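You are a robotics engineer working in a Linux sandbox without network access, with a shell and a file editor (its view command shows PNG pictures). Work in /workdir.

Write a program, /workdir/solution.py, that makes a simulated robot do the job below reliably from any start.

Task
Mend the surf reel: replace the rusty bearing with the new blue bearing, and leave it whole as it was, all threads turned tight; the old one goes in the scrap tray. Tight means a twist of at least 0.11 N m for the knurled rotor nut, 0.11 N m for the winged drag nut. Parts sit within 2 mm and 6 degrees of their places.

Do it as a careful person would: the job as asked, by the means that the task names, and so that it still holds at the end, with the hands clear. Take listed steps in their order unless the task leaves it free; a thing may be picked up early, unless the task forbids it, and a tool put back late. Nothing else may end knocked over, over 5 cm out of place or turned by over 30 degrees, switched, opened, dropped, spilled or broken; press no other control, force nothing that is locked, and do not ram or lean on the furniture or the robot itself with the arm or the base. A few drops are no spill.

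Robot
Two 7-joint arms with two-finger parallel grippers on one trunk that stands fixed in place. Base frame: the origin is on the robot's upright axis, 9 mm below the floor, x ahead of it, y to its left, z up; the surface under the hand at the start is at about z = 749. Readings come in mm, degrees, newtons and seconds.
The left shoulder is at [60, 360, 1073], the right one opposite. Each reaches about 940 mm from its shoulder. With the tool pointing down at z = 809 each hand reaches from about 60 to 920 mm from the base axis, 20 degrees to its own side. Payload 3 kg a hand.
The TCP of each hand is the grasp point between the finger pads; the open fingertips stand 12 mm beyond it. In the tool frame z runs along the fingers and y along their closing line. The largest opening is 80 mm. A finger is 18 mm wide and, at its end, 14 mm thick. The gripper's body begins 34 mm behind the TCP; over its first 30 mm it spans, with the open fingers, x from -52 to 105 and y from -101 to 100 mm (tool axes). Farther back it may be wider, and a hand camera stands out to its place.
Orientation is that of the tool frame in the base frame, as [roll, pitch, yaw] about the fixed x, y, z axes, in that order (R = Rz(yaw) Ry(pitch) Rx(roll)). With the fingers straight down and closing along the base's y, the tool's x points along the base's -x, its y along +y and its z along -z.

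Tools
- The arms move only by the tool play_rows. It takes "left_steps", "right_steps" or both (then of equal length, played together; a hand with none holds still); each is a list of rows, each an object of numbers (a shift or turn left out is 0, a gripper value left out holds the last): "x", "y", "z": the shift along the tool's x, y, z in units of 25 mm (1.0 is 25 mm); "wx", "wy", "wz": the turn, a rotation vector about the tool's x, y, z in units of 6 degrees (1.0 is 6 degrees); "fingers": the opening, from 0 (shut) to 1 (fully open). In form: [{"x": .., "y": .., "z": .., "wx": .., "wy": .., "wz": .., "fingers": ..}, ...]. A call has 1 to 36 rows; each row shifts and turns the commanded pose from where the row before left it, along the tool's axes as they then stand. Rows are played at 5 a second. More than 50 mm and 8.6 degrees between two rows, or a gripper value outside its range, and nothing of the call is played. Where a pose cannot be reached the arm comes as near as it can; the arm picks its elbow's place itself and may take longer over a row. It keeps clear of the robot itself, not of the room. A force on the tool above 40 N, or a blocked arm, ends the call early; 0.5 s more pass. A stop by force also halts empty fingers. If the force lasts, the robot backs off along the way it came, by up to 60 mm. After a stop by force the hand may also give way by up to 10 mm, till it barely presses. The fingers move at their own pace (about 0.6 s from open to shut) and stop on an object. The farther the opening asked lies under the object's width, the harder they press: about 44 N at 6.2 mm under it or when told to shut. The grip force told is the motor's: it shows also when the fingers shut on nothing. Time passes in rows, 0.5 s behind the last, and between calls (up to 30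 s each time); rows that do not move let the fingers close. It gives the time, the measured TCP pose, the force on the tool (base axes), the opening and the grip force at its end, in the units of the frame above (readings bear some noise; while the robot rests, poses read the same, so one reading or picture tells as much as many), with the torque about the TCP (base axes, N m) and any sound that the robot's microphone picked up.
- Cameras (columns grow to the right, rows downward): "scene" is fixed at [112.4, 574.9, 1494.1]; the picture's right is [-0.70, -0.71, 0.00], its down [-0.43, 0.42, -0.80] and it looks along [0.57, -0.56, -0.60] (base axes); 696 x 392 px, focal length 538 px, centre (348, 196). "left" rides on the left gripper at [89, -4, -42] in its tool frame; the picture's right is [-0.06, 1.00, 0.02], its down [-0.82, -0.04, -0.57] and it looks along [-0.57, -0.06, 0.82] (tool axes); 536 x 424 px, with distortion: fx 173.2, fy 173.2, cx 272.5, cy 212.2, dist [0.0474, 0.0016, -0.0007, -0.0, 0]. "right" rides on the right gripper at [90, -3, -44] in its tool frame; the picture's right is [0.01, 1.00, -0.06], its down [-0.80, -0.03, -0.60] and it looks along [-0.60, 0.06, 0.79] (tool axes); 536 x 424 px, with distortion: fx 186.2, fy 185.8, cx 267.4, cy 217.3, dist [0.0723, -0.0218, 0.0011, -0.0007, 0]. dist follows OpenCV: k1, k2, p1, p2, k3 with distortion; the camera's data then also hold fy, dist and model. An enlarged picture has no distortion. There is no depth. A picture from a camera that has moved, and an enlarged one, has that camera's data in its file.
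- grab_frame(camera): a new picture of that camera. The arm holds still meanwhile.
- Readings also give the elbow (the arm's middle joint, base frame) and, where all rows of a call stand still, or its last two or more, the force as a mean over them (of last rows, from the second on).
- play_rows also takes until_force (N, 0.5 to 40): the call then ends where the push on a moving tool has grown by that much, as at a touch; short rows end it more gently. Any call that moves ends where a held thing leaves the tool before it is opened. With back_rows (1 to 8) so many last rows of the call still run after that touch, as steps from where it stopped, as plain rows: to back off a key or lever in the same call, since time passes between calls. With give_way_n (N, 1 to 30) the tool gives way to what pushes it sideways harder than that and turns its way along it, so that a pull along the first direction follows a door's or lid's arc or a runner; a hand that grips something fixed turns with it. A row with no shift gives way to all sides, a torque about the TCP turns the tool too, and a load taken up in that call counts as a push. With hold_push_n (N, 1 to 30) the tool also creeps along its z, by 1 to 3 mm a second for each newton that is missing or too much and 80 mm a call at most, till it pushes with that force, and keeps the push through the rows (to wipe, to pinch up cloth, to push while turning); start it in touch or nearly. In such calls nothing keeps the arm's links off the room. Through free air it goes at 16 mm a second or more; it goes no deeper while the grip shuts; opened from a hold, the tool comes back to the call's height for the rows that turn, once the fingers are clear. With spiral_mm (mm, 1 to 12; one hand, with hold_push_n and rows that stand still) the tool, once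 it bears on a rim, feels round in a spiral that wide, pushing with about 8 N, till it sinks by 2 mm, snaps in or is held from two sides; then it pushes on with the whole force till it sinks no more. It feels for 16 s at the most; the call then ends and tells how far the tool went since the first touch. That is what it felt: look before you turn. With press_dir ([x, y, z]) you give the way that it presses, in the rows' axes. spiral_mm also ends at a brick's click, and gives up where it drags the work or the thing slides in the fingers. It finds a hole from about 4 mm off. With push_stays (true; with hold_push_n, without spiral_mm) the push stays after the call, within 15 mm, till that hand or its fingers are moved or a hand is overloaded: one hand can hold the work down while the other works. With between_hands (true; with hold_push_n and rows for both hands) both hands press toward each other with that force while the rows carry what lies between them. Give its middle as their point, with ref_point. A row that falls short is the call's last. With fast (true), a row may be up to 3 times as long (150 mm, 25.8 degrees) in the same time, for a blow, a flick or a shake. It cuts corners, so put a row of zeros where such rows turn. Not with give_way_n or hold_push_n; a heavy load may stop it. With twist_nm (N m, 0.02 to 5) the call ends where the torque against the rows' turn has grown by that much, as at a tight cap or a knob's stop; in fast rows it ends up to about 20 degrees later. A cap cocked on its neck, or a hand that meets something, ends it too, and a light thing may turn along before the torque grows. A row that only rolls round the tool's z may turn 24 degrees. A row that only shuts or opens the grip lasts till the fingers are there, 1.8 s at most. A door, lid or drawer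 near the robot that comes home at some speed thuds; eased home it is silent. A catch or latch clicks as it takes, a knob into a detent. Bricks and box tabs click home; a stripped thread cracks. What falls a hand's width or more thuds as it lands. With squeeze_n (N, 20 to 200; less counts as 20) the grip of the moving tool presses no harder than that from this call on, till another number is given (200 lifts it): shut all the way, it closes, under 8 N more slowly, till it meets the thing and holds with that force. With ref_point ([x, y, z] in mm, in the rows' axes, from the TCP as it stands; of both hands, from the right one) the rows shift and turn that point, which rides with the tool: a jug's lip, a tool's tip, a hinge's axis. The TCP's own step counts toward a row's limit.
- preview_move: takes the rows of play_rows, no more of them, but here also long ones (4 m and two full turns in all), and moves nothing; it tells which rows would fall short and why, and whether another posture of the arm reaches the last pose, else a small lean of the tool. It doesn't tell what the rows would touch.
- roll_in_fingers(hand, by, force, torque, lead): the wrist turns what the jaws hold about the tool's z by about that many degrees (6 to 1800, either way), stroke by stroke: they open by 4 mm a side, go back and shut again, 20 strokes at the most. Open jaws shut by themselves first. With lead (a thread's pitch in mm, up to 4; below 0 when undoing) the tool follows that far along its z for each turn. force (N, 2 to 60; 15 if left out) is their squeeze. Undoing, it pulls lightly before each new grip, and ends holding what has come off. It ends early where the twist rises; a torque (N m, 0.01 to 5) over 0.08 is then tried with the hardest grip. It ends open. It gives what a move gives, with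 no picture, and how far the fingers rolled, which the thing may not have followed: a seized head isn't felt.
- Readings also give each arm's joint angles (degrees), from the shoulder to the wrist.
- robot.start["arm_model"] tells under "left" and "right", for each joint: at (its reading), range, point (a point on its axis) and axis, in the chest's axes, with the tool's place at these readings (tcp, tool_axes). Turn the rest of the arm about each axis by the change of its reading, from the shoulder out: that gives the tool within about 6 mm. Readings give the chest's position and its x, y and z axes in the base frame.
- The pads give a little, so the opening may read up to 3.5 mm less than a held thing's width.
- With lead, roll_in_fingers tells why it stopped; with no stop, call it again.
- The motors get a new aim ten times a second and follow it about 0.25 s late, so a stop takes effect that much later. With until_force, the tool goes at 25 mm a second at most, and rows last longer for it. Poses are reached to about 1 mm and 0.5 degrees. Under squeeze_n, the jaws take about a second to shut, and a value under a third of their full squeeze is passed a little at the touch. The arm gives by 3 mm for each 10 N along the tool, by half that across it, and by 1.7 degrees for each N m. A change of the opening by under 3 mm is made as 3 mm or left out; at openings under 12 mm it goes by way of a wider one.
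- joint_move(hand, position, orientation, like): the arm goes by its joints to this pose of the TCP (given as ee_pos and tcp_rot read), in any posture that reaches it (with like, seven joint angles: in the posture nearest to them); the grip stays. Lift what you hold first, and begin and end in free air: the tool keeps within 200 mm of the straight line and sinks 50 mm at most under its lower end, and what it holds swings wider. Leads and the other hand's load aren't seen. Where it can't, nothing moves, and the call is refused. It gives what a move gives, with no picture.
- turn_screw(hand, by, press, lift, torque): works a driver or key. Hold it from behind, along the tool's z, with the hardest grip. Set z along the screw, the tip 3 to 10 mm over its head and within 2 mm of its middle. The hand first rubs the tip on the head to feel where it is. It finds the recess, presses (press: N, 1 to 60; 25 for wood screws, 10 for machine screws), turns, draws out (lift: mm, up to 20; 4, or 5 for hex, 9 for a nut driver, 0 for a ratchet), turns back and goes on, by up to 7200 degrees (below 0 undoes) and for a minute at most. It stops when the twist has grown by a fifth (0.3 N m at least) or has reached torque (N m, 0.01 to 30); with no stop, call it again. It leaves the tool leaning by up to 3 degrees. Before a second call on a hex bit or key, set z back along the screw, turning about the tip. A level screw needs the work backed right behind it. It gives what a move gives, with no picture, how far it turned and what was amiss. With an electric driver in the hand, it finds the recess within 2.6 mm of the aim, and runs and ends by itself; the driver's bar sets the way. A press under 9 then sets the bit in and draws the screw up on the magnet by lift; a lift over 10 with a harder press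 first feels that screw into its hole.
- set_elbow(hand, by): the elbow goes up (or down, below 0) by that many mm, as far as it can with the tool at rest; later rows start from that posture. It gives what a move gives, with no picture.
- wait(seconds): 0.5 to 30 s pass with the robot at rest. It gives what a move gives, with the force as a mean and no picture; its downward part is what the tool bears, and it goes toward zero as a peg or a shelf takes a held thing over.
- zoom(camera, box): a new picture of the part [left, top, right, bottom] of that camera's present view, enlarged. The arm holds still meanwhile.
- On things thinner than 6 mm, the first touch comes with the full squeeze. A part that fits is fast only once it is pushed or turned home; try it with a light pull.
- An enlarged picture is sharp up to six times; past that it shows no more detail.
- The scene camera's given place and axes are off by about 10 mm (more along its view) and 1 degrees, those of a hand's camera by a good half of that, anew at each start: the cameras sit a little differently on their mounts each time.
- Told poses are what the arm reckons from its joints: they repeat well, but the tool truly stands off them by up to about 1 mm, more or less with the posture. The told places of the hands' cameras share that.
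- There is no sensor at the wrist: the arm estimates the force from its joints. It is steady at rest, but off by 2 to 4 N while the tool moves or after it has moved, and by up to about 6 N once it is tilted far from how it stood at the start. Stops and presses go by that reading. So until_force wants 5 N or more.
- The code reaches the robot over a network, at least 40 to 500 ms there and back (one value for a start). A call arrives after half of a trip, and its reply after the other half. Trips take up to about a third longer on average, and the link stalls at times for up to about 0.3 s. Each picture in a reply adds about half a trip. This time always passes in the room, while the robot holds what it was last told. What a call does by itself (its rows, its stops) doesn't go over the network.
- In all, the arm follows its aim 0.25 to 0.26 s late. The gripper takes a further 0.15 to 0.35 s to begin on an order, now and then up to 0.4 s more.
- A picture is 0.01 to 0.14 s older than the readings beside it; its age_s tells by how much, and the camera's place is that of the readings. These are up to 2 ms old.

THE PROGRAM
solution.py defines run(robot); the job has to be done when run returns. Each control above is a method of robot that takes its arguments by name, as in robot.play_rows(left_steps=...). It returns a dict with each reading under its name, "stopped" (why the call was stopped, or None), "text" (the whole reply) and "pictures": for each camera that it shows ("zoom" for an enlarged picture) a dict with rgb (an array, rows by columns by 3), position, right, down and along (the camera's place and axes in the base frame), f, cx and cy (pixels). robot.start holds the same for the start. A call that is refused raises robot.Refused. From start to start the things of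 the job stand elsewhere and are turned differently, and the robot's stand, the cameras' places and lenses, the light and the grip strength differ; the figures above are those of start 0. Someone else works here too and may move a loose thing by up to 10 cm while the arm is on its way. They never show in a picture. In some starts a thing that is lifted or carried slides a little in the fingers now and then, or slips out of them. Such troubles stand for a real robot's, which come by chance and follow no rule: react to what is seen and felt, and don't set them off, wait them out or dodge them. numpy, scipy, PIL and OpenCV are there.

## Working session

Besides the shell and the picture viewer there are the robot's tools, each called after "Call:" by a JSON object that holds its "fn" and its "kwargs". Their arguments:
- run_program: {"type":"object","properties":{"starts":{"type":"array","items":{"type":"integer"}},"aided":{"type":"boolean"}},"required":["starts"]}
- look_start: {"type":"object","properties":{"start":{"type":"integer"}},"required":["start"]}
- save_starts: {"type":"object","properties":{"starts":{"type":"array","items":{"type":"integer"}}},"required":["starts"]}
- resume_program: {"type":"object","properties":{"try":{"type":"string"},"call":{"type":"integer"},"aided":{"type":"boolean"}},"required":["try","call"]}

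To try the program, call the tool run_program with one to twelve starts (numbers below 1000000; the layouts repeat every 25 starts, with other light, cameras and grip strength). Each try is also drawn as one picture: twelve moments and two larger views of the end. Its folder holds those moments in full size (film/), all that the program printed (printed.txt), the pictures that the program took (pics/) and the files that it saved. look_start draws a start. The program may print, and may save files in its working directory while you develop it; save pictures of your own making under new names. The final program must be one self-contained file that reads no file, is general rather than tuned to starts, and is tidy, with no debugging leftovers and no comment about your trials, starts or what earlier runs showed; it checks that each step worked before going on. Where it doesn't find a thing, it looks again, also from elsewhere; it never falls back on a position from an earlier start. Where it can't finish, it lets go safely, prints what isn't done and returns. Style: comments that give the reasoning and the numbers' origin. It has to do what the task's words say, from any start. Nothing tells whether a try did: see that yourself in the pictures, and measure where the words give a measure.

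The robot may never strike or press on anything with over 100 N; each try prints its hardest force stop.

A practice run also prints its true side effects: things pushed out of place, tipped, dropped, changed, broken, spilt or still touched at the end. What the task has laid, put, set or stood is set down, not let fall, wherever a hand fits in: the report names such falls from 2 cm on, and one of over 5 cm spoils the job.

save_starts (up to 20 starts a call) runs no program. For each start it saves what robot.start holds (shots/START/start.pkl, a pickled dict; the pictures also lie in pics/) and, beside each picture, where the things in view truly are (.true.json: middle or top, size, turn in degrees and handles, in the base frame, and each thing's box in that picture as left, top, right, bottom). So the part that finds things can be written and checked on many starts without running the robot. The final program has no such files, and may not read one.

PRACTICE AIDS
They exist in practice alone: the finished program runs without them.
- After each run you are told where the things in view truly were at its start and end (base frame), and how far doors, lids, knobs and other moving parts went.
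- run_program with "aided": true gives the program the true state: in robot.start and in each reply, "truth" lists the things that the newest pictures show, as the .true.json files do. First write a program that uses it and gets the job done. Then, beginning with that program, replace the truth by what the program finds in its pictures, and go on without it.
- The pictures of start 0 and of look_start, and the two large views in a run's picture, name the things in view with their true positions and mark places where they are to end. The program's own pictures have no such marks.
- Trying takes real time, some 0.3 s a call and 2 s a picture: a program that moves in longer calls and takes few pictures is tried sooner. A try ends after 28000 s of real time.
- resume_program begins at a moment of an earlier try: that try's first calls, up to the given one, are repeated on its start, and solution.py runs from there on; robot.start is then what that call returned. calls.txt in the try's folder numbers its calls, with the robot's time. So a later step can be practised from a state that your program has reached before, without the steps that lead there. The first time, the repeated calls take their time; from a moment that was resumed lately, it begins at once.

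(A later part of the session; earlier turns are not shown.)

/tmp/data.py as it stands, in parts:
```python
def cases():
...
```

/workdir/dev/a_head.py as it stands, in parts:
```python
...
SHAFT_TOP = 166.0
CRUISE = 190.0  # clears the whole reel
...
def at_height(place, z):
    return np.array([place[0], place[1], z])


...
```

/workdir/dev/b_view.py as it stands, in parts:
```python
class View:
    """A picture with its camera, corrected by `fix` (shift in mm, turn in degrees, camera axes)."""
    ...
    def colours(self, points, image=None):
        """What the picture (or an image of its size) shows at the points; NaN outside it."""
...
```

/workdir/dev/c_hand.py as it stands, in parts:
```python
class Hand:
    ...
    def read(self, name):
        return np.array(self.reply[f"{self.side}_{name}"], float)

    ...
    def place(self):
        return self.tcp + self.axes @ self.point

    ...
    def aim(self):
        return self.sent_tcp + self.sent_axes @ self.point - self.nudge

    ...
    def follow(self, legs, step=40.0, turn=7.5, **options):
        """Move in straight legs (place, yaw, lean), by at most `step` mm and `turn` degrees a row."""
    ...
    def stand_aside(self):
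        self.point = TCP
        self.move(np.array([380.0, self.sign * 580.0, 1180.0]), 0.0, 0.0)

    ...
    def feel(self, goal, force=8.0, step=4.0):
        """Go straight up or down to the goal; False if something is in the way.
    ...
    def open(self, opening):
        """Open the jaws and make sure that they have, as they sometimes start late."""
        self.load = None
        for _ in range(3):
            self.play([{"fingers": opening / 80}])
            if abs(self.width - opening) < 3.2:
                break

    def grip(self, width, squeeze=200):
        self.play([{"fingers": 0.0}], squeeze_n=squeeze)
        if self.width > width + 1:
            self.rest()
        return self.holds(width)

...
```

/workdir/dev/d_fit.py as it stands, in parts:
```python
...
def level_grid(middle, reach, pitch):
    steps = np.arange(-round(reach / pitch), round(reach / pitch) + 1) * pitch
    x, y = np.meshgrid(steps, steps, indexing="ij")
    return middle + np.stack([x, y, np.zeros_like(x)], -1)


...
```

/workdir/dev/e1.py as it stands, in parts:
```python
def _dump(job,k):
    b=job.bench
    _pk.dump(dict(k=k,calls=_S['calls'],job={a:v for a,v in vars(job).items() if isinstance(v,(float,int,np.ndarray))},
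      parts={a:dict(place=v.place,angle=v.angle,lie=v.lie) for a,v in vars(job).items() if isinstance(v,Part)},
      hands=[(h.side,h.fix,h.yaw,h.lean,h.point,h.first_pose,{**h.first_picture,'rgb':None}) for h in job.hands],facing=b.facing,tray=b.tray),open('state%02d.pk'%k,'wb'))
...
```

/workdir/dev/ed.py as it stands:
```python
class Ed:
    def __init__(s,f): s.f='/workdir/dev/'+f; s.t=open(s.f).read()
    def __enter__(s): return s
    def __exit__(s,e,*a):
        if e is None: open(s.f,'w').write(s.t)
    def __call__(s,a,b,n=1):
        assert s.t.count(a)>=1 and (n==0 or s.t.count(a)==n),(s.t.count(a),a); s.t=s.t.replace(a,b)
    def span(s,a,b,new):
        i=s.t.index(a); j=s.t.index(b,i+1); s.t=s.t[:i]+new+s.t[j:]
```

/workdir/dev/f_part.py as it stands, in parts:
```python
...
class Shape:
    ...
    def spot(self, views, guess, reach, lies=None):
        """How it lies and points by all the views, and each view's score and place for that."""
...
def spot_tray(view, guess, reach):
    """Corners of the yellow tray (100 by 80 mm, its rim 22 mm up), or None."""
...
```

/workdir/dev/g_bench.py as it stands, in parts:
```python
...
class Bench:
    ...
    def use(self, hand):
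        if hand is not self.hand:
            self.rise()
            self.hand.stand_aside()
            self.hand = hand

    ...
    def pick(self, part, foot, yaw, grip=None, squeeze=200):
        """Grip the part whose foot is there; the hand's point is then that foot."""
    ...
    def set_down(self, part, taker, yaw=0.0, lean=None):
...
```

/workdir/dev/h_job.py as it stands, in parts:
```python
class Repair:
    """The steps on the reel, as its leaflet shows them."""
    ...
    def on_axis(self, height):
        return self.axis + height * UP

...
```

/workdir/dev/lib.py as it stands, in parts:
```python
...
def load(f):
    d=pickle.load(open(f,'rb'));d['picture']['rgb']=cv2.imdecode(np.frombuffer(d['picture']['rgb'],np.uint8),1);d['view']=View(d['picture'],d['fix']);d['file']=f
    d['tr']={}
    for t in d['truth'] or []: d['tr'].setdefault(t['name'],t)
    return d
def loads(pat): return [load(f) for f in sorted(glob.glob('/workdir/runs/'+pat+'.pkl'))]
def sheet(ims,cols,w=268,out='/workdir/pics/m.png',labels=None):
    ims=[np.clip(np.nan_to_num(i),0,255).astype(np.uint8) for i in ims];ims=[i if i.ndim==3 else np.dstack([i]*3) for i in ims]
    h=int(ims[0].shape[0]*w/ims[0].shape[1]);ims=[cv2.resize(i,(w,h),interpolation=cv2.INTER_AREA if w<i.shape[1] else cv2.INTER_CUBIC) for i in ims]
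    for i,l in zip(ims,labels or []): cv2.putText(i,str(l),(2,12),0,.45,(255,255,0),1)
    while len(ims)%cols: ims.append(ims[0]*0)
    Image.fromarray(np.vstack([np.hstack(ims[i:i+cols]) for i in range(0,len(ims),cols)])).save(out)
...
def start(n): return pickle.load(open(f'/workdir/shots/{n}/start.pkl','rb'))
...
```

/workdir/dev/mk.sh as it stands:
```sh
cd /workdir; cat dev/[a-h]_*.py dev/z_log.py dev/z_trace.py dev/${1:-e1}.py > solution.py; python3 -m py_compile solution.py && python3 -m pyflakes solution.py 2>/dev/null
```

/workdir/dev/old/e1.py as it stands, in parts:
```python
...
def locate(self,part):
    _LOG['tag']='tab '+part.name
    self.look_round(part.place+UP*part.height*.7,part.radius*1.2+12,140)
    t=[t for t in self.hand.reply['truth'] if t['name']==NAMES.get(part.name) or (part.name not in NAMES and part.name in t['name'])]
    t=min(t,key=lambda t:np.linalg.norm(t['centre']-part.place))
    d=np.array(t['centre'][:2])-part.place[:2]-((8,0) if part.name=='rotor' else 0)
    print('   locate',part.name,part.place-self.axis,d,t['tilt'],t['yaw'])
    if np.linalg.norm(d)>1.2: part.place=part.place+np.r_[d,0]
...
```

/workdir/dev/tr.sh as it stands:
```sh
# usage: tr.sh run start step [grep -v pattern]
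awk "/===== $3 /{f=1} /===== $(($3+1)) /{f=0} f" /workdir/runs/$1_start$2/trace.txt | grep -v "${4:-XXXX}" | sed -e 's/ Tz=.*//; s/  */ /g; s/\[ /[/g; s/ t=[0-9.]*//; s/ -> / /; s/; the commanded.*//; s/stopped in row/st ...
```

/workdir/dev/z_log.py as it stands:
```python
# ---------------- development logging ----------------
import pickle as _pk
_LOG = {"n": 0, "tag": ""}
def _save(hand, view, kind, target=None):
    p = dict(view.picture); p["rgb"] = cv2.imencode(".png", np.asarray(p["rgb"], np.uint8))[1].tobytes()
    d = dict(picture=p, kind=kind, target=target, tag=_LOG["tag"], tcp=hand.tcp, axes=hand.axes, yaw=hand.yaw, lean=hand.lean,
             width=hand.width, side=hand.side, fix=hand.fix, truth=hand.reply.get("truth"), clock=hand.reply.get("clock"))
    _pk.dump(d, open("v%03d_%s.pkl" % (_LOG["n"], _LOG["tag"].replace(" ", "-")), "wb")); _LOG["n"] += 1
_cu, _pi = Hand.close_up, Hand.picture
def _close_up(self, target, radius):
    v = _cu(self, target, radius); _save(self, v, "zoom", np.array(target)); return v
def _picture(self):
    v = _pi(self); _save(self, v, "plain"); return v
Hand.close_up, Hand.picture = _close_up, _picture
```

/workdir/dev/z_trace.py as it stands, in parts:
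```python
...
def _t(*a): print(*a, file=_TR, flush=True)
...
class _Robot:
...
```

```bash
cd /workdir && python3 - <<'E'
exec(open('/workdir/dev/ed.py').read())
with Ed('h_job.py') as e:
    e('''                if slipped:  # and not back down the shaft
                    return self.bench.locate(part)
            except Slipped:
                slipped = True
                self.hand.open(part.grip.opening)
''','''                self.hand.open(part.grip.opening)
                if slipped:  # and not back down the shaft
                    return self.bench.locate(part)
            except Slipped:
                slipped = True
                self.hand.open(part.grip.opening)
''')
    e('''        return self.bench.pick(self.rotor, self.on_axis(seat), yaw) and self.hand.follow(
            [(self.on_axis(seat + rise), yaw + twist, 0) for rise, twist in ((3, 12), (7, -12), (11, 12), (14, 0))],
            turn=4)
''','''        if not self.bench.pick(self.rotor, self.on_axis(seat), yaw):
            return False
        self.hand.follow([(self.on_axis(seat + rise), yaw + twist, 0)
                          for rise, twist in ((3, 12), (7, -12), (11, 12), (14, 0))], turn=4)
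        return True
''')
    e.t=e.t.rstrip()+'''

    def work(self):
        """Do the steps in their order; gives the names of those that aren't done."""
        steps = self.steps()
        for n, (name, step) in enumerate(steps):
            try:
                step()
                self.bench.use(self.hand)
            except (Stuck, self.robot.Refused) as trouble:
                print(f"Couldn't {name}: {trouble}.")
                return [name for name, _ in steps[n:]]
        return []

    def leave(self):
        """Set down what a hand still carries, and take the hands clear."""
        hand = self.bench.hand if self.bench else self.hands[0]
        with suppress(Stuck, Slipped):
            if hand.load and hand.place[2] > self.axis[2] + SHAFT_TOP:
                self.bench.set_down(self.bench.held, hand)
        with suppress(Slipped):
            if hand.load:
                hand.feel(at_height(hand.aim, self.axis[2]))
        hand.open(min(hand.width + 8, 80))
        if self.bench:
            hand.feel(at_height(hand.aim, max(hand.aim[2], self.axis[2] + CRUISE + 40)), force=15, step=5)
        hand.stand_aside()


'''
open('/workdir/dev/y_run.py','w').write('''def run(robot):
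    repair = Repair(robot)
    undone = repair.work()
    repair.leave()
    print("Not done: " + "; ".join(undone) + "." if undone else "The reel is mended.")
''')
open('/workdir/dev/e1.py','w').write('''def _dump(job,k):
    b=job.bench
    _pk.dump(dict(k=k,calls=_S['calls'],job={a:v for a,v in vars(job).items() if isinstance(v,(float,int,np.ndarray))},
      parts={a:dict(place=v.place,angle=v.angle,lie=v.lie) for a,v in vars(job).items() if isinstance(v,Part)},
      hands=[(h.side,h.fix,h.yaw,h.lean,h.point,h.first_pose,{**h.first_picture,'rgb':None}) for h in job.hands],facing=b.facing,tray=b.tray),open('state%02d.pk'%k,'wb'))
_steps=Repair.steps;_OUT=[];_FROM=[0,99]
def steps(job):
    _S['job']=job
    def wrap(k,name,step):
        def g():
            _LOG['tag']='%02d '%k+name.split()[-1];_t('=====',k,name);t=job.hands[0].reply['clock'];step();_dump(job,k+1)
            _OUT.append('%d:%.0f'%(k,job.bench.hand.reply['clock']-t))
            if k==1: print('axis',job.axis,'slack %.2f'%job.slack,job.wing,job.bench.facing,job.hand.side)
        return name,g
    return [wrap(k,*s) for k,s in enumerate(_steps(job))][_FROM[0]:_FROM[1]]
Repair.steps=steps
_run=run
def run(robot):
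    _run(_Robot(robot));print(*_OUT)
''')
E
sed -i 's#dev/\[a-h\]_\*.py dev/z_log.py#dev/[a-h]_*.py dev/y_run.py dev/z_log.py#; s#dev/${1:-e1}.py#dev/e1.py $(for e in "$@"; do echo dev/$e.py; done)#' dev/mk.sh; sh dev/mk.sh; cat > /tmp/a.py <<'E'
exec(open('/workdir/dev/lib.py').read());import time
C=pickle.load(open('/workdir/dev/cases.pk','rb'))
for n in sys.argv[1:]:
    print(n,end=': ');S=PARTS[n].shape
    for c in C:
        if c['n']!=n: continue
        vs=[load(f)['view'] for f in c['fs']];t0=time.time();lie,ang,sc,pl=S.spot(vs,c['guess'],28);t1=time.time()-t0
        T=np.array(c['t']['centre'])
        if not c['coarse']:
            print(f"{min(sc):.2f}{'!' if lie[0] else ''}",end=' ');continue
        d=load(c['coarse']);t0=time.time();F=[S.spot([d['view']],g,52) for g in level_grid(at_height(d['target'],c['z']),50,50)[::2,::2].reshape(-1,3)];t2=time.time()-t0
        near=[np.linalg.norm((f[3][0]-T)[:2])<18 for f in F]
        print(f"[{c['s']} {c['t']['tilt']}:t{lie[0]} {min(sc):.2f} C{max([f[2][0] for f,k in zip(F,near) if k]+[0]):.2f}/{max([f[2][0] for f,k in zip(F,near) if not k]+[0]):.2f}]".replace('0.','.'),end='',flush=True)
    print(' time %.1f %.1f'%(t1,t2))
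if 'shim' in sys.argv:
  for s in range(12):
    ds=[d for d in loads(f'054_start{s}/v???_01*') if d['kind']=='plain'];ax=pickle.load(open(f'/workdir/runs/054_start{s}/state02.pk','rb'))
    r=[spot_tray(d['view'],ax['job']['axis'],450) for d in ds];print([None if x is None else (x.mean(0)-ax['tray'])[:2].round().tolist()+np.linalg.norm(x[1:3]-x[:2],axis=1).round().tolist() for x in r],end='')
E
(python3 /tmp/a.py spool 'drag nut' shim 'rusty bearing' > /tmp/o1 2>&1 &) ; python3 /tmp/a.py rotor 'rotor nut' 'clicker gear' retainer 'blue bearing' 2>&1; sleep 30; cat /tmp/o1
```

```text
rotor: [25 72:t73 .34 C.35/.06][26 0:t0 .64 C.56/.02][28 73:t73 .52 C.56/.08][29 73:t73 .44 C.62/.06][31 73:t73 .53 C.61/.11][34 73:t73 .52 C.53/.02]0.59 0.66 0.66 0.66 0.64 0.65 0.62 0.66 0.65  time 8.4 19.0
rotor nut: [25 0:t0 .73 C.79/.01][26 90:t90 .51 C.49/.02][28 0:t0 .54 C.66/.28][29 0:t0 .65 C.56/.20][31 180:t180 .49 C.62/.27][34 162:t180 .41 C.63/.02]0.76 0.72 0.53 0.73 0.73 0.75 0.78 0.75 0.69  time 1.3 6.8
clicker gear: [25 0:t0 .55 C.64/.16][26 0:t0 .61 C.73/.24][28 180:t0 .14 C.61/.34][29 90:t90 .27 C.37/.40][31 90:t90 .36 C.39/.15][34 90:t90 .31 C.36/.08][36 90:t90 .53 C.58/.20]0.57 0.47 0.51 0.51 0.45 0.54 0.40  time 0.9 4.3
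retainer: [25 0:t0 .61 C.64/.23][28 0:t0 .60 C.59/.41][29 0:t0 .56 C.62/.26]0.62 0.50 0.50 0.60 0.53 0.52 0.62 0.50 0.63  time 1.8 5.1
blue bearing: [25 0:t0 .35 C.79/.20][28 0:t0 .74 C.60/.43]0.74 0.67 0.68 0.47 0.51 0.70 0.64 0.55 0.74 0.45 0.76 0.76  time 1.6 7.7
spool: [25 0:t0 .80 C.78/.08][26 0:t0 .78 C.77/.04][28 180:t180 .68 C.80/.11][29 0:t0 .67 C.72/.05][30 93:t93 .59 C.78/.03][31 0:t0 .69 C.82/.08][32 93:t93 .66 C.69/.21][33 93:t93 .70 C.74/.16][34 171:t180 .50 C.61/.05][36 93:t93 .66 C.67/.07]0.82 0.73 0.79 0.78 0.68 0.83 0.70  time 3.3 7.5
drag nut: [25 0:t0 .75 C.86/.00][26 0:t0 .76 C.75/.00][27 0:t0 .64 C.74/.03][28 0:t0 .73 C.72/.33][29 0:t0 .62 C.69/.15][30 0:t133 .22 C.00/.33][31 0:t0 .72 C.85/.25][32 133:t133 .71 C.79/.00][33 11:t0 .30 C.61/.19][34 180:t180 .87 C.90/.26][36 0:t0 .75 C.77/.02]0.75 0.80 0.85 0.71 0.72 0.79  time 5.4 14.1
shim: [25 0:t0 .87 C.92/.00][26 180:t0 .89 C.87/.00][28 0:t0 .87 C.86/.00][29 0:t0 .87 C.82/.00][30 180:t0 .90 C.91/.00][31 0:t0 .88 C.92/.01][32 0:t0 .86 C.90/.00][33 180:t0 .87 C.93/.00][34 0:t0 .87 C.89/.00][36 0:t0 .87 C.79/.00]0.90 0.87 0.86 0.88 0.86 0.91 0.88  time 0.8 5.4
rusty bearing: [25 0:t0 .63 C.67/.03][28 0:t0 .61 C.63/.00][29 180:t0 .46 C.37/.28]
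```

```bash
sleep 20; tail -n 2 /tmp/o1 | sed 's/\.0//g'
```

```text
rusty bearing: [25 0:t0 .63 C.67/3][28 0:t0 .61 C.63/0][29 180:t0 .46 C.37/.28]0.51 0.64 0.86 0.65 0.76 0.78 0.71 0.78 0.78 0.85 0.62  time 0.9 4.7
[[-6, 3, 89, 101], [-0, 0, 83, 101]][[-2, 2, 101, 81], [-0, -0, 98, 81]][[-3, 2, 104, 85], [0, -0, 100, 82]][[-3, 3, 87, 101], [0, 0, 83, 100]][[-2, 4, 103, 79], [-0, 0, 98, 81]][[-2, 2, 85, 101], [0, 0, 81, 98]][[-2, 1, 85, 99], [0, -0, 82, 100]][[-1, -3, 83, 105], [-0, -0, 81, 102]][[-1, 3, 103, 82], [-0, 0, 99, 82]][[-4, 3, 85, 97], [0, 0, 81, 99]][[-2, 1, 104, 83], [-0, -0, 100, 83]][[2, -1, 101, 80], [-0, -0, 99, 81]]
```

Call:
{"fn": "run_program", "kwargs": {"starts": [1,2,4,7,10,11], "aided": true}}

```text
start 1: the program crashed; ended at 1428 s after 717 calls; force stops 3, the hardest at 44 N; side effects: none; picture: runs/059_start1/film.png
truly, at the start (base frame, mm): blue bearing middle [498.0, 0.0, 746.0], turned 30.0 degrees; surf reel rotor middle [630.0, 60.0, 852.0], turned -93.0 degrees; surf reel spool middle [621.0, 60.0, 873.0], turned -93.0 degrees; winged drag nut middle [621.0, 60.0, 907.0], turned 178.0 degrees; scrap tray top [599.0, -73.0, 744.0], turned -78.0 degrees; red pawl middle [629.0, 322.0, 744.0], turned 52.0 degrees; pawl spring middle [669.0, 310.0, 744.0], turned 170.0 degrees; red pawl middle [651.0, 398.0, 744.0], turned -54.0 degrees
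truly, at the end (base frame, mm): blue bearing middle [622.0, 60.0, 834.0], turned 28.0 degrees; bearing retainer middle [622.0, 61.0, 836.0], turned -108.0 degrees; surf reel rotor middle [630.0, 60.0, 852.0], turned -93.0 degrees; clicker gear middle [622.0, 60.0, 864.0], turned -123.0 degrees; red spool shim middle [622.0, 60.0, 870.0], turned -17.0 degrees; surf reel spool middle [621.0, 60.0, 873.0], turned -48.0 degrees; knurled rotor nut middle [621.0, 60.0, 853.0], turned -37.0 degrees; winged drag nut middle [621.0, 60.0, 912.0], turned 0.0 degrees; rusty bearing middle [597.0, -74.0, 750.0], turned -68.0 degrees; scrap tray top [599.0, -73.0, 744.0], turned -78.0 degrees; scrap tray middle [599.0, -73.0, 751.0], turned -78.0 degrees; surf reel leaflet middle [874.0, -41.0, 873.0], turned -85.0 degrees; red pawl middle [629.0, 322.0, 744.0], turned 52.0 degrees; pawl spring middle [669.0, 310.0, 744.0], turned 170.0 degrees; fly reel spool middle [777.0, 327.0, 760.0], turned -70.0 degrees; red pawl middle [651.0, 398.0, 744.0], turned -54.0 degrees
axis [621.6  60.2 740.8] slack 0.74 179.0 -3.0 left
!! 842.4 12 bearing stopped in row 2 (left hand): the force on the tool passed its limit a
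!! 988.7 15 nut stopped in row 9 (left hand): the force on the tool passed its limit a
!! 1015.9 15 nut stopped in row 15 (left hand): the force on the tool passed its limit 
Traceback (most recent call last):
  File "solution.py", line 1462, in run
    _run(_Robot(robot));print(*_OUT)
    ~~~~^^^^^^^^^^^^^^^
  File "solution.py", line 1378, in run
    undone = repair.work()
  File "solution.py", line 1354, in work
    step()
    ~~~~^^
  File "solution.py", line 1454, in g
    _LOG['tag']='%02d '%k+name.split()[-1];_t('=====',k,name);t=job.hands[0].reply['clock'];step();_dump(job,k+1)
                                                                                            ~~~~^^
  File "solution.py", line 1305, in fit_drag_nut
    hand.point = nut.foot_in_tool()
                 ^^^^^^^^^^^^^^^^
AttributeError: 'Part' object has no attribute 'foot_in_tool'

start 2: the program crashed; ended at 1518 s after 726 calls; force stops 0; side effects: none; picture: runs/059_start2/film.png
truly, at the start (base frame, mm): blue bearing middle [625.0, -136.0, 742.0], turned 97.0 degrees; surf reel rotor middle [755.0, -117.0, 849.0], turned -91.0 degrees; surf reel spool middle [746.0, -117.0, 869.0], turned -91.0 degrees; winged drag nut middle [746.0, -117.0, 904.0], turned 61.0 degrees; scrap tray top [743.0, -273.0, 741.0], turned -87.0 degrees; red pawl middle [723.0, 106.0, 741.0], turned 62.0 degrees; pawl spring middle [762.0, 146.0, 741.0], turned 160.0 degrees; pawl spring middle [789.0, 229.0, 741.0], turned -114.0 degrees; bronze click wheel middle [674.0, 273.0, 740.0], turned -59.0 degrees; red pawl middle [734.0, 272.0, 741.0], turned 16.0 degrees; fly reel spool middle [868.0, 170.0, 757.0], turned -89.0 degrees
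truly, at the end (base frame, mm): blue bearing middle [746.0, -116.0, 830.0], turned 95.0 degrees; surf reel rotor middle [755.0, -117.0, 849.0], turned -90.0 degrees; surf reel spool middle [747.0, -117.0, 869.0], turned -91.0 degrees; winged drag nut middle [746.0, -117.0, 909.0], turned 0.0 degrees; rusty bearing middle [741.0, -276.0, 746.0], turned -26.0 degrees; scrap tray top [743.0, -273.0, 741.0], turned -87.0 degrees; scrap tray middle [743.0, -273.0, 748.0], turned -87.0 degrees; surf reel leaflet middle [990.0, -104.0, 870.0], turned -101.0 degrees; red pawl middle [723.0, 106.0, 741.0], turned 62.0 degrees; pawl spring middle [762.0, 146.0, 741.0], turned 160.0 degrees; fly reel spool middle [868.0, 170.0, 757.0], turned -89.0 degrees; pawl spring middle [789.0, 229.0, 741.0], turned -114.0 degrees; red pawl middle [734.0, 272.0, 741.0], turned 16.0 degrees; bronze click wheel middle [674.0, 273.0, 740.0], turned -59.0 degrees
axis [ 746.5 -116.9  738. ] slack 0.15 61.0 -1.5 right
!! 277.3 05 shim heard: thud
!! 277.3 05 shim stopped in row 17 (right hand): the held thing left the tool; the comm
Traceback (most recent call last):
  File "solution.py", line 1462, in run
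    _run(_Robot(robot));print(*_OUT)
    ~~~~^^^^^^^^^^^^^^^
  File "solution.py", line 1378, in run
    undone = repair.work()
  File "solution.py", line 1354, in work
    step()
    ~~~~^^
  File "solution.py", line 1454, in g
    _LOG['tag']='%02d '%k+name.split()[-1];_t('=====',k,name);t=job.hands[0].reply['clock'];step();_dump(job,k+1)
                                                                                            ~~~~^^
  File "solution.py", line 1305, in fit_drag_nut
    hand.point = nut.foot_in_tool()
                 ^^^^^^^^^^^^^^^^
AttributeError: 'Part' object has no attribute 'foot_in_tool'

start 4: the program crashed; ended at 1559 s after 753 calls; force stops 0; side effects: none; picture: runs/059_start4/film.png
truly, at the start (base frame, mm): blue bearing middle [756.0, 271.0, 737.0], turned 171.0 degrees; surf reel rotor middle [778.0, 163.0, 844.0], turned -83.0 degrees; surf reel spool middle [770.0, 162.0, 864.0], turned -83.0 degrees; winged drag nut middle [770.0, 162.0, 898.0], turned -83.0 degrees; scrap tray top [699.0, -6.0, 736.0], turned -68.0 degrees; scrap tray middle [699.0, -6.0, 743.0], turned -68.0 degrees
truly, at the end (base frame, mm): blue bearing middle [770.0, 162.0, 826.0], turned -122.0 degrees; bearing retainer middle [770.0, 162.0, 828.0], turned -83.0 degrees; surf reel rotor middle [779.0, 163.0, 844.0], turned -84.0 degrees; clicker gear middle [770.0, 161.0, 856.0], turned -83.0 degrees; red spool shim middle [770.0, 162.0, 861.0], turned -53.0 degrees; surf reel spool middle [771.0, 162.0, 864.0], turned -83.0 degrees; knurled rotor nut middle [770.0, 162.0, 845.0], turned 9.0 degrees; winged drag nut middle [770.0, 162.0, 904.0], turned 1.0 degrees; rusty bearing middle [698.0, -6.0, 741.0], turned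 -15.0 degrees; scrap tray top [699.0, -6.0, 736.0], turned -68.0 degrees; scrap tray middle [699.0, -6.0, 743.0], turned -68.0 degrees; surf reel leaflet middle [1038.0, 213.0, 865.0], turned -92.0 degrees; pawl spring middle [781.0, 408.0, 736.0], turned 171.0 degrees; red pawl middle [724.0, 413.0, 736.0], turned 63.0 degrees; fly reel spool middle [866.0, 444.0, 752.0], turned -95.0 degrees
axis [769.5 161.8 732.2] slack 0.00 97.0 7.0 left
Traceback (most recent call last):
  File "solution.py", line 1462, in run
    _run(_Robot(robot));print(*_OUT)
    ~~~~^^^^^^^^^^^^^^^
  File "solution.py", line 1378, in run
    undone = repair.work()
  File "solution.py", line 1354, in work
    step()
    ~~~~^^
  File "solution.py", line 1454, in g
    _LOG['tag']='%02d '%k+name.split()[-1];_t('=====',k,name);t=job.hands[0].reply['clock'];step();_dump(job,k+1)
                                                                                            ~~~~^^
  File "solution.py", line 1305, in fit_drag_nut
    hand.point = nut.foot_in_tool()
                 ^^^^^^^^^^^^^^^^
AttributeError: 'Part' object has no attribute 'foot_in_tool'

start 7: the program crashed; ended at 1789 s after 845 calls; force stops 0; side effects: none; picture: runs/059_start7/film.png
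truly, at the start (base frame, mm): blue bearing middle [615.0, -114.0, 745.0], turned 43.0 degrees; surf reel rotor middle [793.0, -79.0, 851.0], turned -85.0 degrees; surf reel spool middle [785.0, -80.0, 872.0], turned -85.0 degrees; winged drag nut middle [785.0, -80.0, 908.0], turned -112.0 degrees; scrap tray top [705.0, 85.0, 743.0], turned -166.0 degrees; scrap tray middle [705.0, 85.0, 750.0], turned -166.0 degrees; red pawl middle [721.0, 208.0, 743.0], turned 2.0 degrees; bronze click wheel middle [672.0, 314.0, 743.0], turned -89.0 degrees
truly, at the end (base frame, mm): blue bearing middle [785.0, -80.0, 833.0], turned 138.0 degrees; surf reel rotor middle [793.0, -79.0, 851.0], turned -84.0 degrees; surf reel spool middle [785.0, -80.0, 872.0], turned -70.0 degrees; winged drag nut middle [785.0, -80.0, 911.0], turned -180.0 degrees; rusty bearing middle [703.0, 85.0, 749.0], turned -45.0 degrees; scrap tray top [705.0, 85.0, 743.0], turned -166.0 degrees; scrap tray middle [705.0, 85.0, 750.0], turned -166.0 degrees; surf reel leaflet middle [1088.0, -84.0, 872.0], turned -97.0 degrees; pawl spring middle [810.0, 185.0, 743.0], turned -155.0 degrees; red pawl middle [766.0, 209.0, 743.0], turned 77.0 degrees; red pawl middle [721.0, 208.0, 743.0], turned 2.0 degrees; fly reel spool middle [896.0, 225.0, 759.0], turned -156.0 degrees; pawl spring middle [828.0, 281.0, 743.0], turned 174.0 degrees; bronze click wheel middle [672.0, 314.0, 743.0], turned -89.0 degrees
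axis [785.1 -79.7 740.6] slack 1.69 68.0 5.0 right
!! 162.5 02 nut heard: thud
!! 162.5 02 nut stopped in row 15 (right hand): the held thing left the tool; the comm
Traceback (most recent call last):
  File "solution.py", line 1462, in run
    _run(_Robot(robot));print(*_OUT)
    ~~~~^^^^^^^^^^^^^^^
  File "solution.py", line 1378, in run
    undone = repair.work()
  File "solution.py", line 1354, in work
    step()
    ~~~~^^
  File "solution.py", line 1454, in g
    _LOG['tag']='%02d '%k+name.split()[-1];_t('=====',k,name);t=job.hands[0].reply['clock'];step();_dump(job,k+1)
                                                                                            ~~~~^^
  File "solution.py", line 1305, in fit_drag_nut
    hand.point = nut.foot_in_tool()
                 ^^^^^^^^^^^^^^^^
AttributeError: 'Part' object has no attribute 'foot_in_tool'

start 10: the program crashed; ended at 2050 s after 952 calls; force stops 1, the hardest at 40 N; side effects: fly click was pushed out of place; picture: runs/059_start10/film.png
truly, at the start (base frame, mm): blue bearing middle [420.0, 100.0, 739.0], turned 65.0 degrees; surf reel rotor middle [550.0, 54.0, 846.0], turned -93.0 degrees; surf reel spool middle [542.0, 55.0, 866.0], turned -93.0 degrees; winged drag nut middle [542.0, 55.0, 901.0], turned -9.0 degrees; scrap tray top [491.0, -93.0, 738.0], turned -81.0 degrees; red pawl middle [535.0, 322.0, 738.0], turned 68.0 degrees; scrap tray middle [491.0, -93.0, 745.0], turned -81.0 degrees; gear cover middle [515.0, -441.0, 753.0], turned -66.0 degrees; red pawl middle [513.0, 393.0, 738.0], turned -7.0 degrees; pawl spring middle [639.0, 375.0, 738.0], turned 165.0 degrees; bronze click wheel middle [489.0, 434.0, 737.0], turned -52.0 degrees; fly reel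 spool middle [732.0, 368.0, 754.0], turned -158.0 degrees
truly, at the end (base frame, mm): surf reel rotor middle [551.0, 55.0, 846.0], turned -95.0 degrees; red spool shim middle [542.0, 55.0, 863.0], turned -93.0 degrees; surf reel spool middle [542.0, 55.0, 866.0], turned -142.0 degrees; knurled rotor nut middle [542.0, 55.0, 847.0], turned -62.0 degrees; winged drag nut middle [542.0, 55.0, 906.0], turned 0.0 degrees; rusty bearing middle [302.0, -105.0, 739.0], turned -114.0 degrees; scrap tray top [491.0, -93.0, 738.0], turned -81.0 degrees; bronze click wheel middle [491.0, -94.0, 741.0], turned -22.0 degrees; scrap tray middle [491.0, -93.0, 745.0], turned -81.0 degrees; surf reel leaflet middle [798.0, 55.0, 866.0], turned -79.0 degrees; red pawl middle [535.0, 322.0, 738.0], turned 68.0 degrees; red pawl middle [513.0, 393.0, 738.0], turned -7.0 degrees; pawl spring middle [639.0, 375.0, 738.0], turned 165.0 degrees; fly reel spool middle [732.0, 368.0, 754.0], turned -158.0 degrees; twin grip handle middle [351.0, -605.0, 749.0], turned -140.0 degrees; pinion gear middle [448.0, -582.0, 741.0], turned -99.0 degrees
axis [542.6  54.1 735. ] slack 0.91 171.0 -3.0 left
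!! 303.1 06 gear heard: thud
!! 303.1 06 gear stopped in row 23 (left hand): the held thing left the tool; the comma
!! 1527.0 15 nut stopped in row 15 (left hand): the force on the tool passed its limit 
!! 1736.7 19 spool stopped in row 3 (left hand): the held thing left the tool; the comman
Traceback (most recent call last):
  File "solution.py", line 1462, in run
    _run(_Robot(robot));print(*_OUT)
    ~~~~^^^^^^^^^^^^^^^
  File "solution.py", line 1378, in run
    undone = repair.work()
  File "solution.py", line 1354, in work
    step()
    ~~~~^^
  File "solution.py", line 1454, in g
    _LOG['tag']='%02d '%k+name.split()[-1];_t('=====',k,name);t=job.hands[0].reply['clock'];step();_dump(job,k+1)
                                                                                            ~~~~^^
  File "solution.py", line 1305, in fit_drag_nut
    hand.point = nut.foot_in_tool()
                 ^^^^^^^^^^^^^^^^
AttributeError: 'Part' object has no attribute 'foot_in_tool'

start 11: the program crashed; ended at 1648 s after 811 calls; force stops 0; side effects: none; picture: runs/059_start11/film.png
truly, at the start (base frame, mm): blue bearing middle [662.0, 402.0, 752.0], turned -20.0 degrees; surf reel rotor middle [794.0, 155.0, 859.0], turned -86.0 degrees; surf reel spool middle [786.0, 154.0, 879.0], turned -86.0 degrees; winged drag nut middle [786.0, 154.0, 915.0], turned 108.0 degrees; scrap tray top [582.0, 244.0, 751.0], turned 108.0 degrees; scrap tray middle [582.0, 244.0, 758.0], turned 108.0 degrees; red pawl middle [695.0, 434.0, 751.0], turned 34.0 degrees
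truly, at the end (base frame, mm): blue bearing middle [786.0, 154.0, 840.0], turned -16.0 degrees; bearing retainer middle [786.0, 154.0, 843.0], turned -86.0 degrees; surf reel rotor middle [794.0, 155.0, 859.0], turned -86.0 degrees; clicker gear middle [786.0, 154.0, 871.0], turned -65.0 degrees; red spool shim middle [786.0, 154.0, 876.0], turned -86.0 degrees; surf reel spool middle [786.0, 154.0, 879.0], turned -86.0 degrees; knurled rotor nut middle [786.0, 154.0, 860.0], turned -10.0 degrees; winged drag nut middle [786.0, 154.0, 919.0], turned 0.0 degrees; rusty bearing middle [581.0, 244.0, 756.0], turned -77.0 degrees; scrap tray top [582.0, 244.0, 751.0], turned 108.0 degrees; scrap tray middle [582.0, 244.0, 758.0], turned 108.0 degrees; pawl spring middle [797.0, 398.0, 751.0], turned -138.0 degrees; surf reel leaflet middle [1089.0, 36.0, 880.0], turned -102.0 degrees; red pawl middle [695.0, 434.0, 751.0], turned 34.0 degrees; fly reel spool middle [891.0, 439.0, 767.0], turned -73.0 degrees; pawl spring middle [826.0, 513.0, 751.0], turned 160.0 degrees
axis [786.  153.8 747.9] slack 1.39 106.0 4.0 left
Traceback (most recent call last):
  File "solution.py", line 1462, in run
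    _run(_Robot(robot));print(*_OUT)
    ~~~~^^^^^^^^^^^^^^^
  File "solution.py", line 1378, in run
    undone = repair.work()
  File "solution.py", line 1354, in work
    step()
    ~~~~^^
  File "solution.py", line 1454, in g
    _LOG['tag']='%02d '%k+name.split()[-1];_t('=====',k,name);t=job.hands[0].reply['clock'];step();_dump(job,k+1)
                                                                                            ~~~~^^
  File "solution.py", line 1305, in fit_drag_nut
    hand.point = nut.foot_in_tool()
                 ^^^^^^^^^^^^^^^^
AttributeError: 'Part' object has no attribute 'foot_in_tool'
```

```bash
cd /workdir && sed -i 's/hand.point = nut.foot_in_tool()/hand.point = np.array(nut.grip.foot)/' dev/h_job.py; sh dev/tr.sh 059 10 11 "move\|settle\|feel\|roll\|travel\|TRUTH" | grep -v "spot.* 0.0[0-9]* \[" | head -40; for s in 1 10; do sh dev/tr.sh 059 $s 15 | grep -B4 -A4 "its limit"; done;  sh dev/tr.sh 059 1 12 | grep -B7 -A3 "its limit"; cat > /tmp/a.py <<'E'
exec(open('/workdir/dev/lib.py').read())
ds=loads('059_start10/v*11-tray');print(len(ds))
ds=[d for d in ds if d['kind']=='zoom' and d['picture']['f']>600][:8]
sheet([d['view'].rgb for d in ds],4,360,labels=[d['file'][14:] for d in ds])
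E
python3 /tmp/a.py
```

```text
===== 11 put the rusty bearing in the scrap tray
 spot (0, 0) 0.0 0.26 0.22 [-239.3 -160.6] [-239.2 -161.2]
 sight rusty bearing False #408 l at=[-239.9 -160.4 189.6] y=0 l=0 w=31.8 F=[1.4 2.5 -0.4]
 spot (0, 0) 0.0 0.13 [-238.9 -161.3]
 spot (0, 0) 0.0 0.49 [-53.3 377. ]
 spot (0, 0) 0.0 0.35 0.34 [-53.5 378.2] [-51.3 378.6]
 sight rusty bearing True #465 l at=[-54.7 377.8 189.1] y=-180 l=0 w=31.8 F=[0.4 1.8 0.3]
 sight_tray True #468 l at=[-52. -149.2 221.3] y=0 l=0 w=31.8 F=[0.2 3. 0. ]
 spot (0, 0) 0.0 0.36 0.34 [-53.7 378.2] [-51. 378.1]
 sight rusty bearing True #474 l at=[-53.6 378.5 188.5] y=-180 l=0 w=31.8 F=[-1.1 0.8 1.1]
 grip 20.7 200 True #481 l at=[-52.6 378. -0.2] y=-30 l=0 w=21.3 F=[0.7 2. 0.9]
 pick rusty bearing -30.0 True #481 l at=[-52.5 378. 0. ] y=-30 l=0 w=21.3 F=[0.7 2. 0.9]
 fetch rusty bearing None #481 l at=[-52.5 378. 0. ] y=-30 l=0 w=21.3 F=[0.7 2. 0.9]
 lower rusty bearing 0.0 True #485 l at=[-50.6 -149.4 5.1] y=0 l=0 w=32.1 F=[0.4 3.7 0.3]
 spot (0, 0) 0.0 0.36 0.31 [-50.4 -149.2] [-50.4 -149.4]
 sight rusty bearing True #491 l at=[-51. -148.9 190.6] y=-180 l=0 w=32.1 F=[2.1 2.2 0.6]
 sight_tray True #494 l at=[-50.7 -149.2 221.1] y=0 l=0 w=32.1 F=[-1.7 2.1 -1.6]
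 move True #490 l at=[0.2 -0.2 145. ] y=-93 l=25 w=24.3 F=[-1.7 -1.7 0.8]
 settle None #490 l at=[0.2 -0.2 145. ] y=-93 l=25 w=24.3 F=[-1.7 -1.7 0.8]
 move -93.0 25 True #491 l at=[0. -0.9 118.8] y=-93 l=25 w=24.3 F=[-0.6 -1.8 1.8]
 feel True #491 l at=[0. -0.9 118.8] y=-93 l=25 w=24.3 F=[-0.6 -1.8 1.8]
 | stop 9 (left hand): force passed its limit at 40 N (the readings are from after the stop)
 grip 19.1 True #493 l at=[-0.5 0.3 116. ] y=-49 l=25 w=19.7 F=[0.3 0.3 0.4]
 move -137.0 True #494 l at=[0.2 0.2 115.9] y=-137 l=25 w=19.7 F=[0.9 0.7 0.1]
 grip 19.1 True #497 l at=[0.1 -0.2 116. ] y=-49 l=25 w=19.5 F=[0.8 -0.3 0.7]
 move -137.0 True #498 l at=[-0.3 -0.1 115.8] y=-137 l=25 w=19.5 F=[-2.7 -0.6 0.2]
 grip 19.1 True #501 l at=[0. -0. 115.9] y=-49 l=25 w=19.5 F=[-1.2 -0.9 -0.4]
 move -137.0 True #502 l at=[-0.2 -0. 115.8] y=-137 l=25 w=19.5 F=[-2.4 0.5 2.3]
 | stop 15 (left hand): force passed its limit at 40 N (the readings are from after the stop)
 grip 19.1 True #505 l at=[-0.1 -0.2 116.3] y=-49 l=25 w=19.4 F=[-0.2 1.6 1.4]
 move -137.0 True #506 l at=[-0.2 -0.2 116. ] y=-137 l=25 w=19.4 F=[-2. -1.6 1.9]
 grip 19.1 True #509 l at=[0.2 -0.5 116.3] y=-49 l=25 w=19.4 F=[-1.2 -0.9 0.4]
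 move -137.0 True #510 l at=[-0.7 -0.5 116.1] y=-137 l=25 w=19.4 F=[-1.8 -2.2 0.8]
 | stop 12 (left hand): the torque grew by the amount asked
 move -137.0 False #696 l at=[0.5 0.3 115.7] y=-129 l=25 w=19.2 F=[1.8 1.7 -0.6]
 grip 19.1 True #699 l at=[0.1 0.4 116.1] y=-49 l=25 w=18.6 F=[-0.3 1.1 0.7]
 move -137.0 True #700 l at=[0.6 0.6 116.6] y=-137 l=25 w=19.2 F=[2.6 1.3 -0.5]
 | stop 15 (left hand): force passed its limit at 40 N (the readings are from after the stop)
 grip 19.1 True #703 l at=[0.2 0. 116.2] y=-49 l=25 w=19.2 F=[0.9 2.4 -1.3]
 move -137.0 True #704 l at=[-0.3 -0.4 116.5] y=-137 l=25 w=19.2 F=[-0.2 5.5 2.7]
 grip 19.1 True #707 l at=[0. 0.5 116.3] y=-49 l=25 w=19.2 F=[0.1 1.8 1.1]
 move -137.0 True #708 l at=[0.2 -0.2 116.7] y=-137 l=25 w=19.2 F=[0.5 3.6 0. ]
 move True #413 l at=[-0.3 -0.4 127.2] y=-133 l=-40 w=14.1 F=[-0.8 1.5 1.5]
 move True #414 l at=[0.1 -0.8 122.7] y=-133 l=-40 w=14.1 F=[-3. 4.4 12.7]
 move True #415 l at=[0.1 -0.9 116.8] y=-133 l=-40 w=14.2 F=[-3. 4.8 12.1]
 move True #416 l at=[0. -0.9 110.7] y=-133 l=-40 w=14.2 F=[-2.3 5.1 11.2]
 move True #417 l at=[0.1 -0.9 104.5] y=-133 l=-40 w=14.4 F=[-2.8 3.8 11.4]
 move True #418 l at=[0.3 -1.1 98.6] y=-133 l=-40 w=14.6 F=[-2.6 4.6 11.5]
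 move True #419 l at=[0.3 -1. 98.4] y=-133 l=-40 w=14.6 F=[-2.6 6. 24.5]
 | stop 2 (left hand): force passed its limit at 44 N (the readings are from after the stop)
 move False #420 l at=[1.2 -1.6 98.8] y=-133 l=-40 w=14.1 F=[-1.9 2.3 2.7]
 press 32 836.4 True #420 l at=[1.2 -1.6 98.8] y=-133 l=-40 w=14.1 F=[-1.9 2.3 2.7]
27
```

View /workdir/pics/m.png

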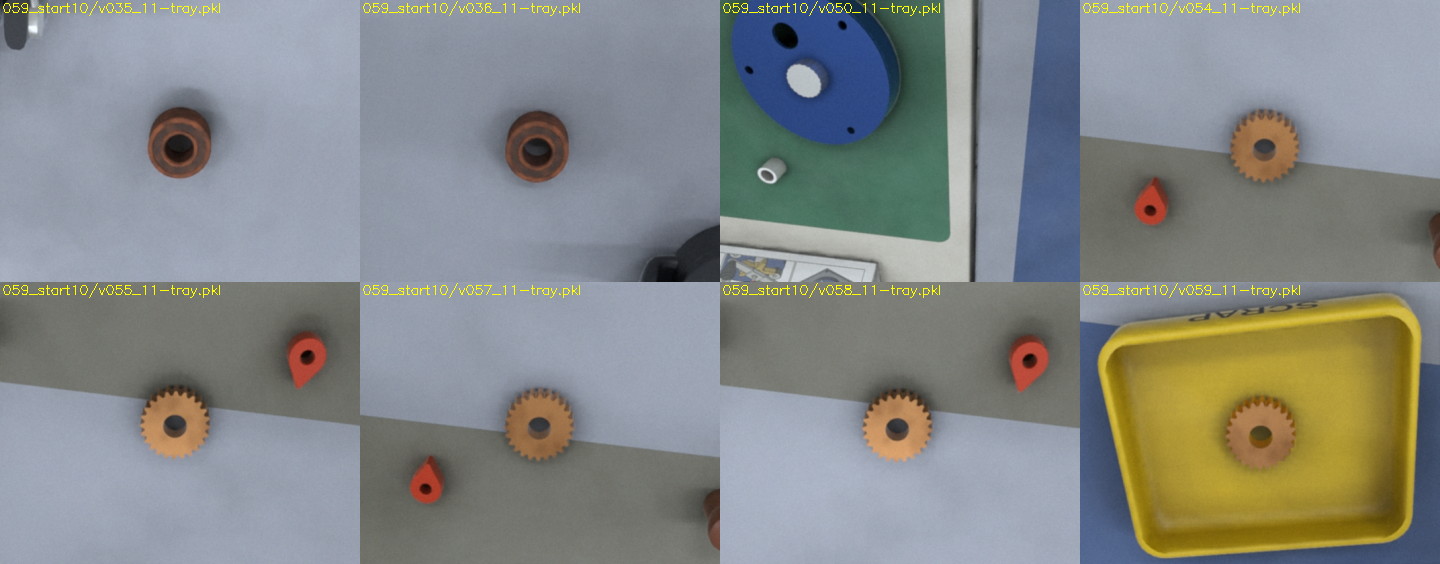

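```bash
cd /workdir && cat > /tmp/a.py <<'E'
exec(open('/workdir/dev/lib.py').read())
for run in ['054_start%d'%s for s in (0,3,5,6,8,9)]+['059_start%d'%s for s in (1,2,4,7,10,11)]:
    s=int(run[9:]);st=pickle.load(open(f'/workdir/runs/{run}/state02.pk','rb'));ax=st['job']['axis'];side=st['hands'][0][0]
    strip=level_grid(ax+[-190,0,0],60,10).reshape(-1,3)
    try: a=np.nanmedian(View(start(s)['pictures'][side]).colours(strip),0)
    except Exception: a=np.zeros(3)
    sv=[d for d in loads(run+'/v???_01*') if d['kind']=='plain'][0];b=np.nanmedian(sv['view'].colours(strip),0)
    M=np.array([np.median(d['view'].rgb.reshape(-1,3),0) for d in loads(run+'/v???_1[3578]*') if d['kind']=='zoom'])/b
    bl=[np.median(d['view'].rgb.reshape(-1,3),0)/b for d in loads(run+'/v???_01*') if d['kind']=='zoom'][-1]
    print(run,a.round(),b.round(),'close/survey',M.min(0),M.max(0),'r/b',(M[:,0]/M[:,2]).min().round(2),(M[:,0]/M[:,2]).max().round(2))
E
python3 /tmp/a.py
```

```text
054_start0 [138. 148. 140.] [129. 139. 131.] close/survey [1.26 1.12 1.19] [1.42 1.25 1.33] r/b 1.06 1.07
054_start3 [169. 167. 165.] [168. 166. 164.] close/survey [1.12 1.13 1.15] [1.27 1.29 1.31] r/b 0.97 0.98
054_start5 [131. 140. 140.] [154. 165. 165.] close/survey [0.9  0.87 0.85] [1.15 1.11 1.09] r/b 1.05 1.06
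054_start6 [170. 189. 179.] [152. 170. 161.] close/survey [1.   0.96 1.  ] [1.19 1.15 1.19] r/b 0.99 1.0
054_start8 [119. 128. 130.] [140. 151. 154.] close/survey [0.99 0.97 0.9 ] [1.08 1.05 0.97] r/b 1.1 1.11
054_start9 [208. 209. 213.] [182. 182. 186.] close/survey [0.54 0.64 0.67] [1.31 1.31 1.21] r/b 0.67 1.34
059_start1 [131. 146. 143.] [130. 143. 141.] close/survey [1.02 1.03 1.02] [1.21 1.21 1.2 ] r/b 1.0 1.01
059_start2 [150. 150. 146.] [151. 151. 146.] close/survey [0.94 0.9  0.9 ] [1.14 1.1  1.1 ] r/b 1.03 1.05
059_start4 [210. 200. 194.] [223. 214. 208.] close/survey [0.98 1.03 0.98] [1.14 1.19 1.16] r/b 0.98 1.0
059_start7 [160. 160. 146.] [151. 152. 138.] close/survey [1.   1.04 1.04] [1.22 1.26 1.27] r/b 0.95 0.96
059_start10 [147. 154. 152.] [134. 139. 137.] close/survey [1.03 1.03 1.14] [1.12 1.12 1.24] r/b 0.89 0.91
059_start11 [180. 181. 182.] [160. 160. 161.] close/survey [0.94 1.05 0.97] [1.18 1.31 1.22] r/b 0.97 0.99
```

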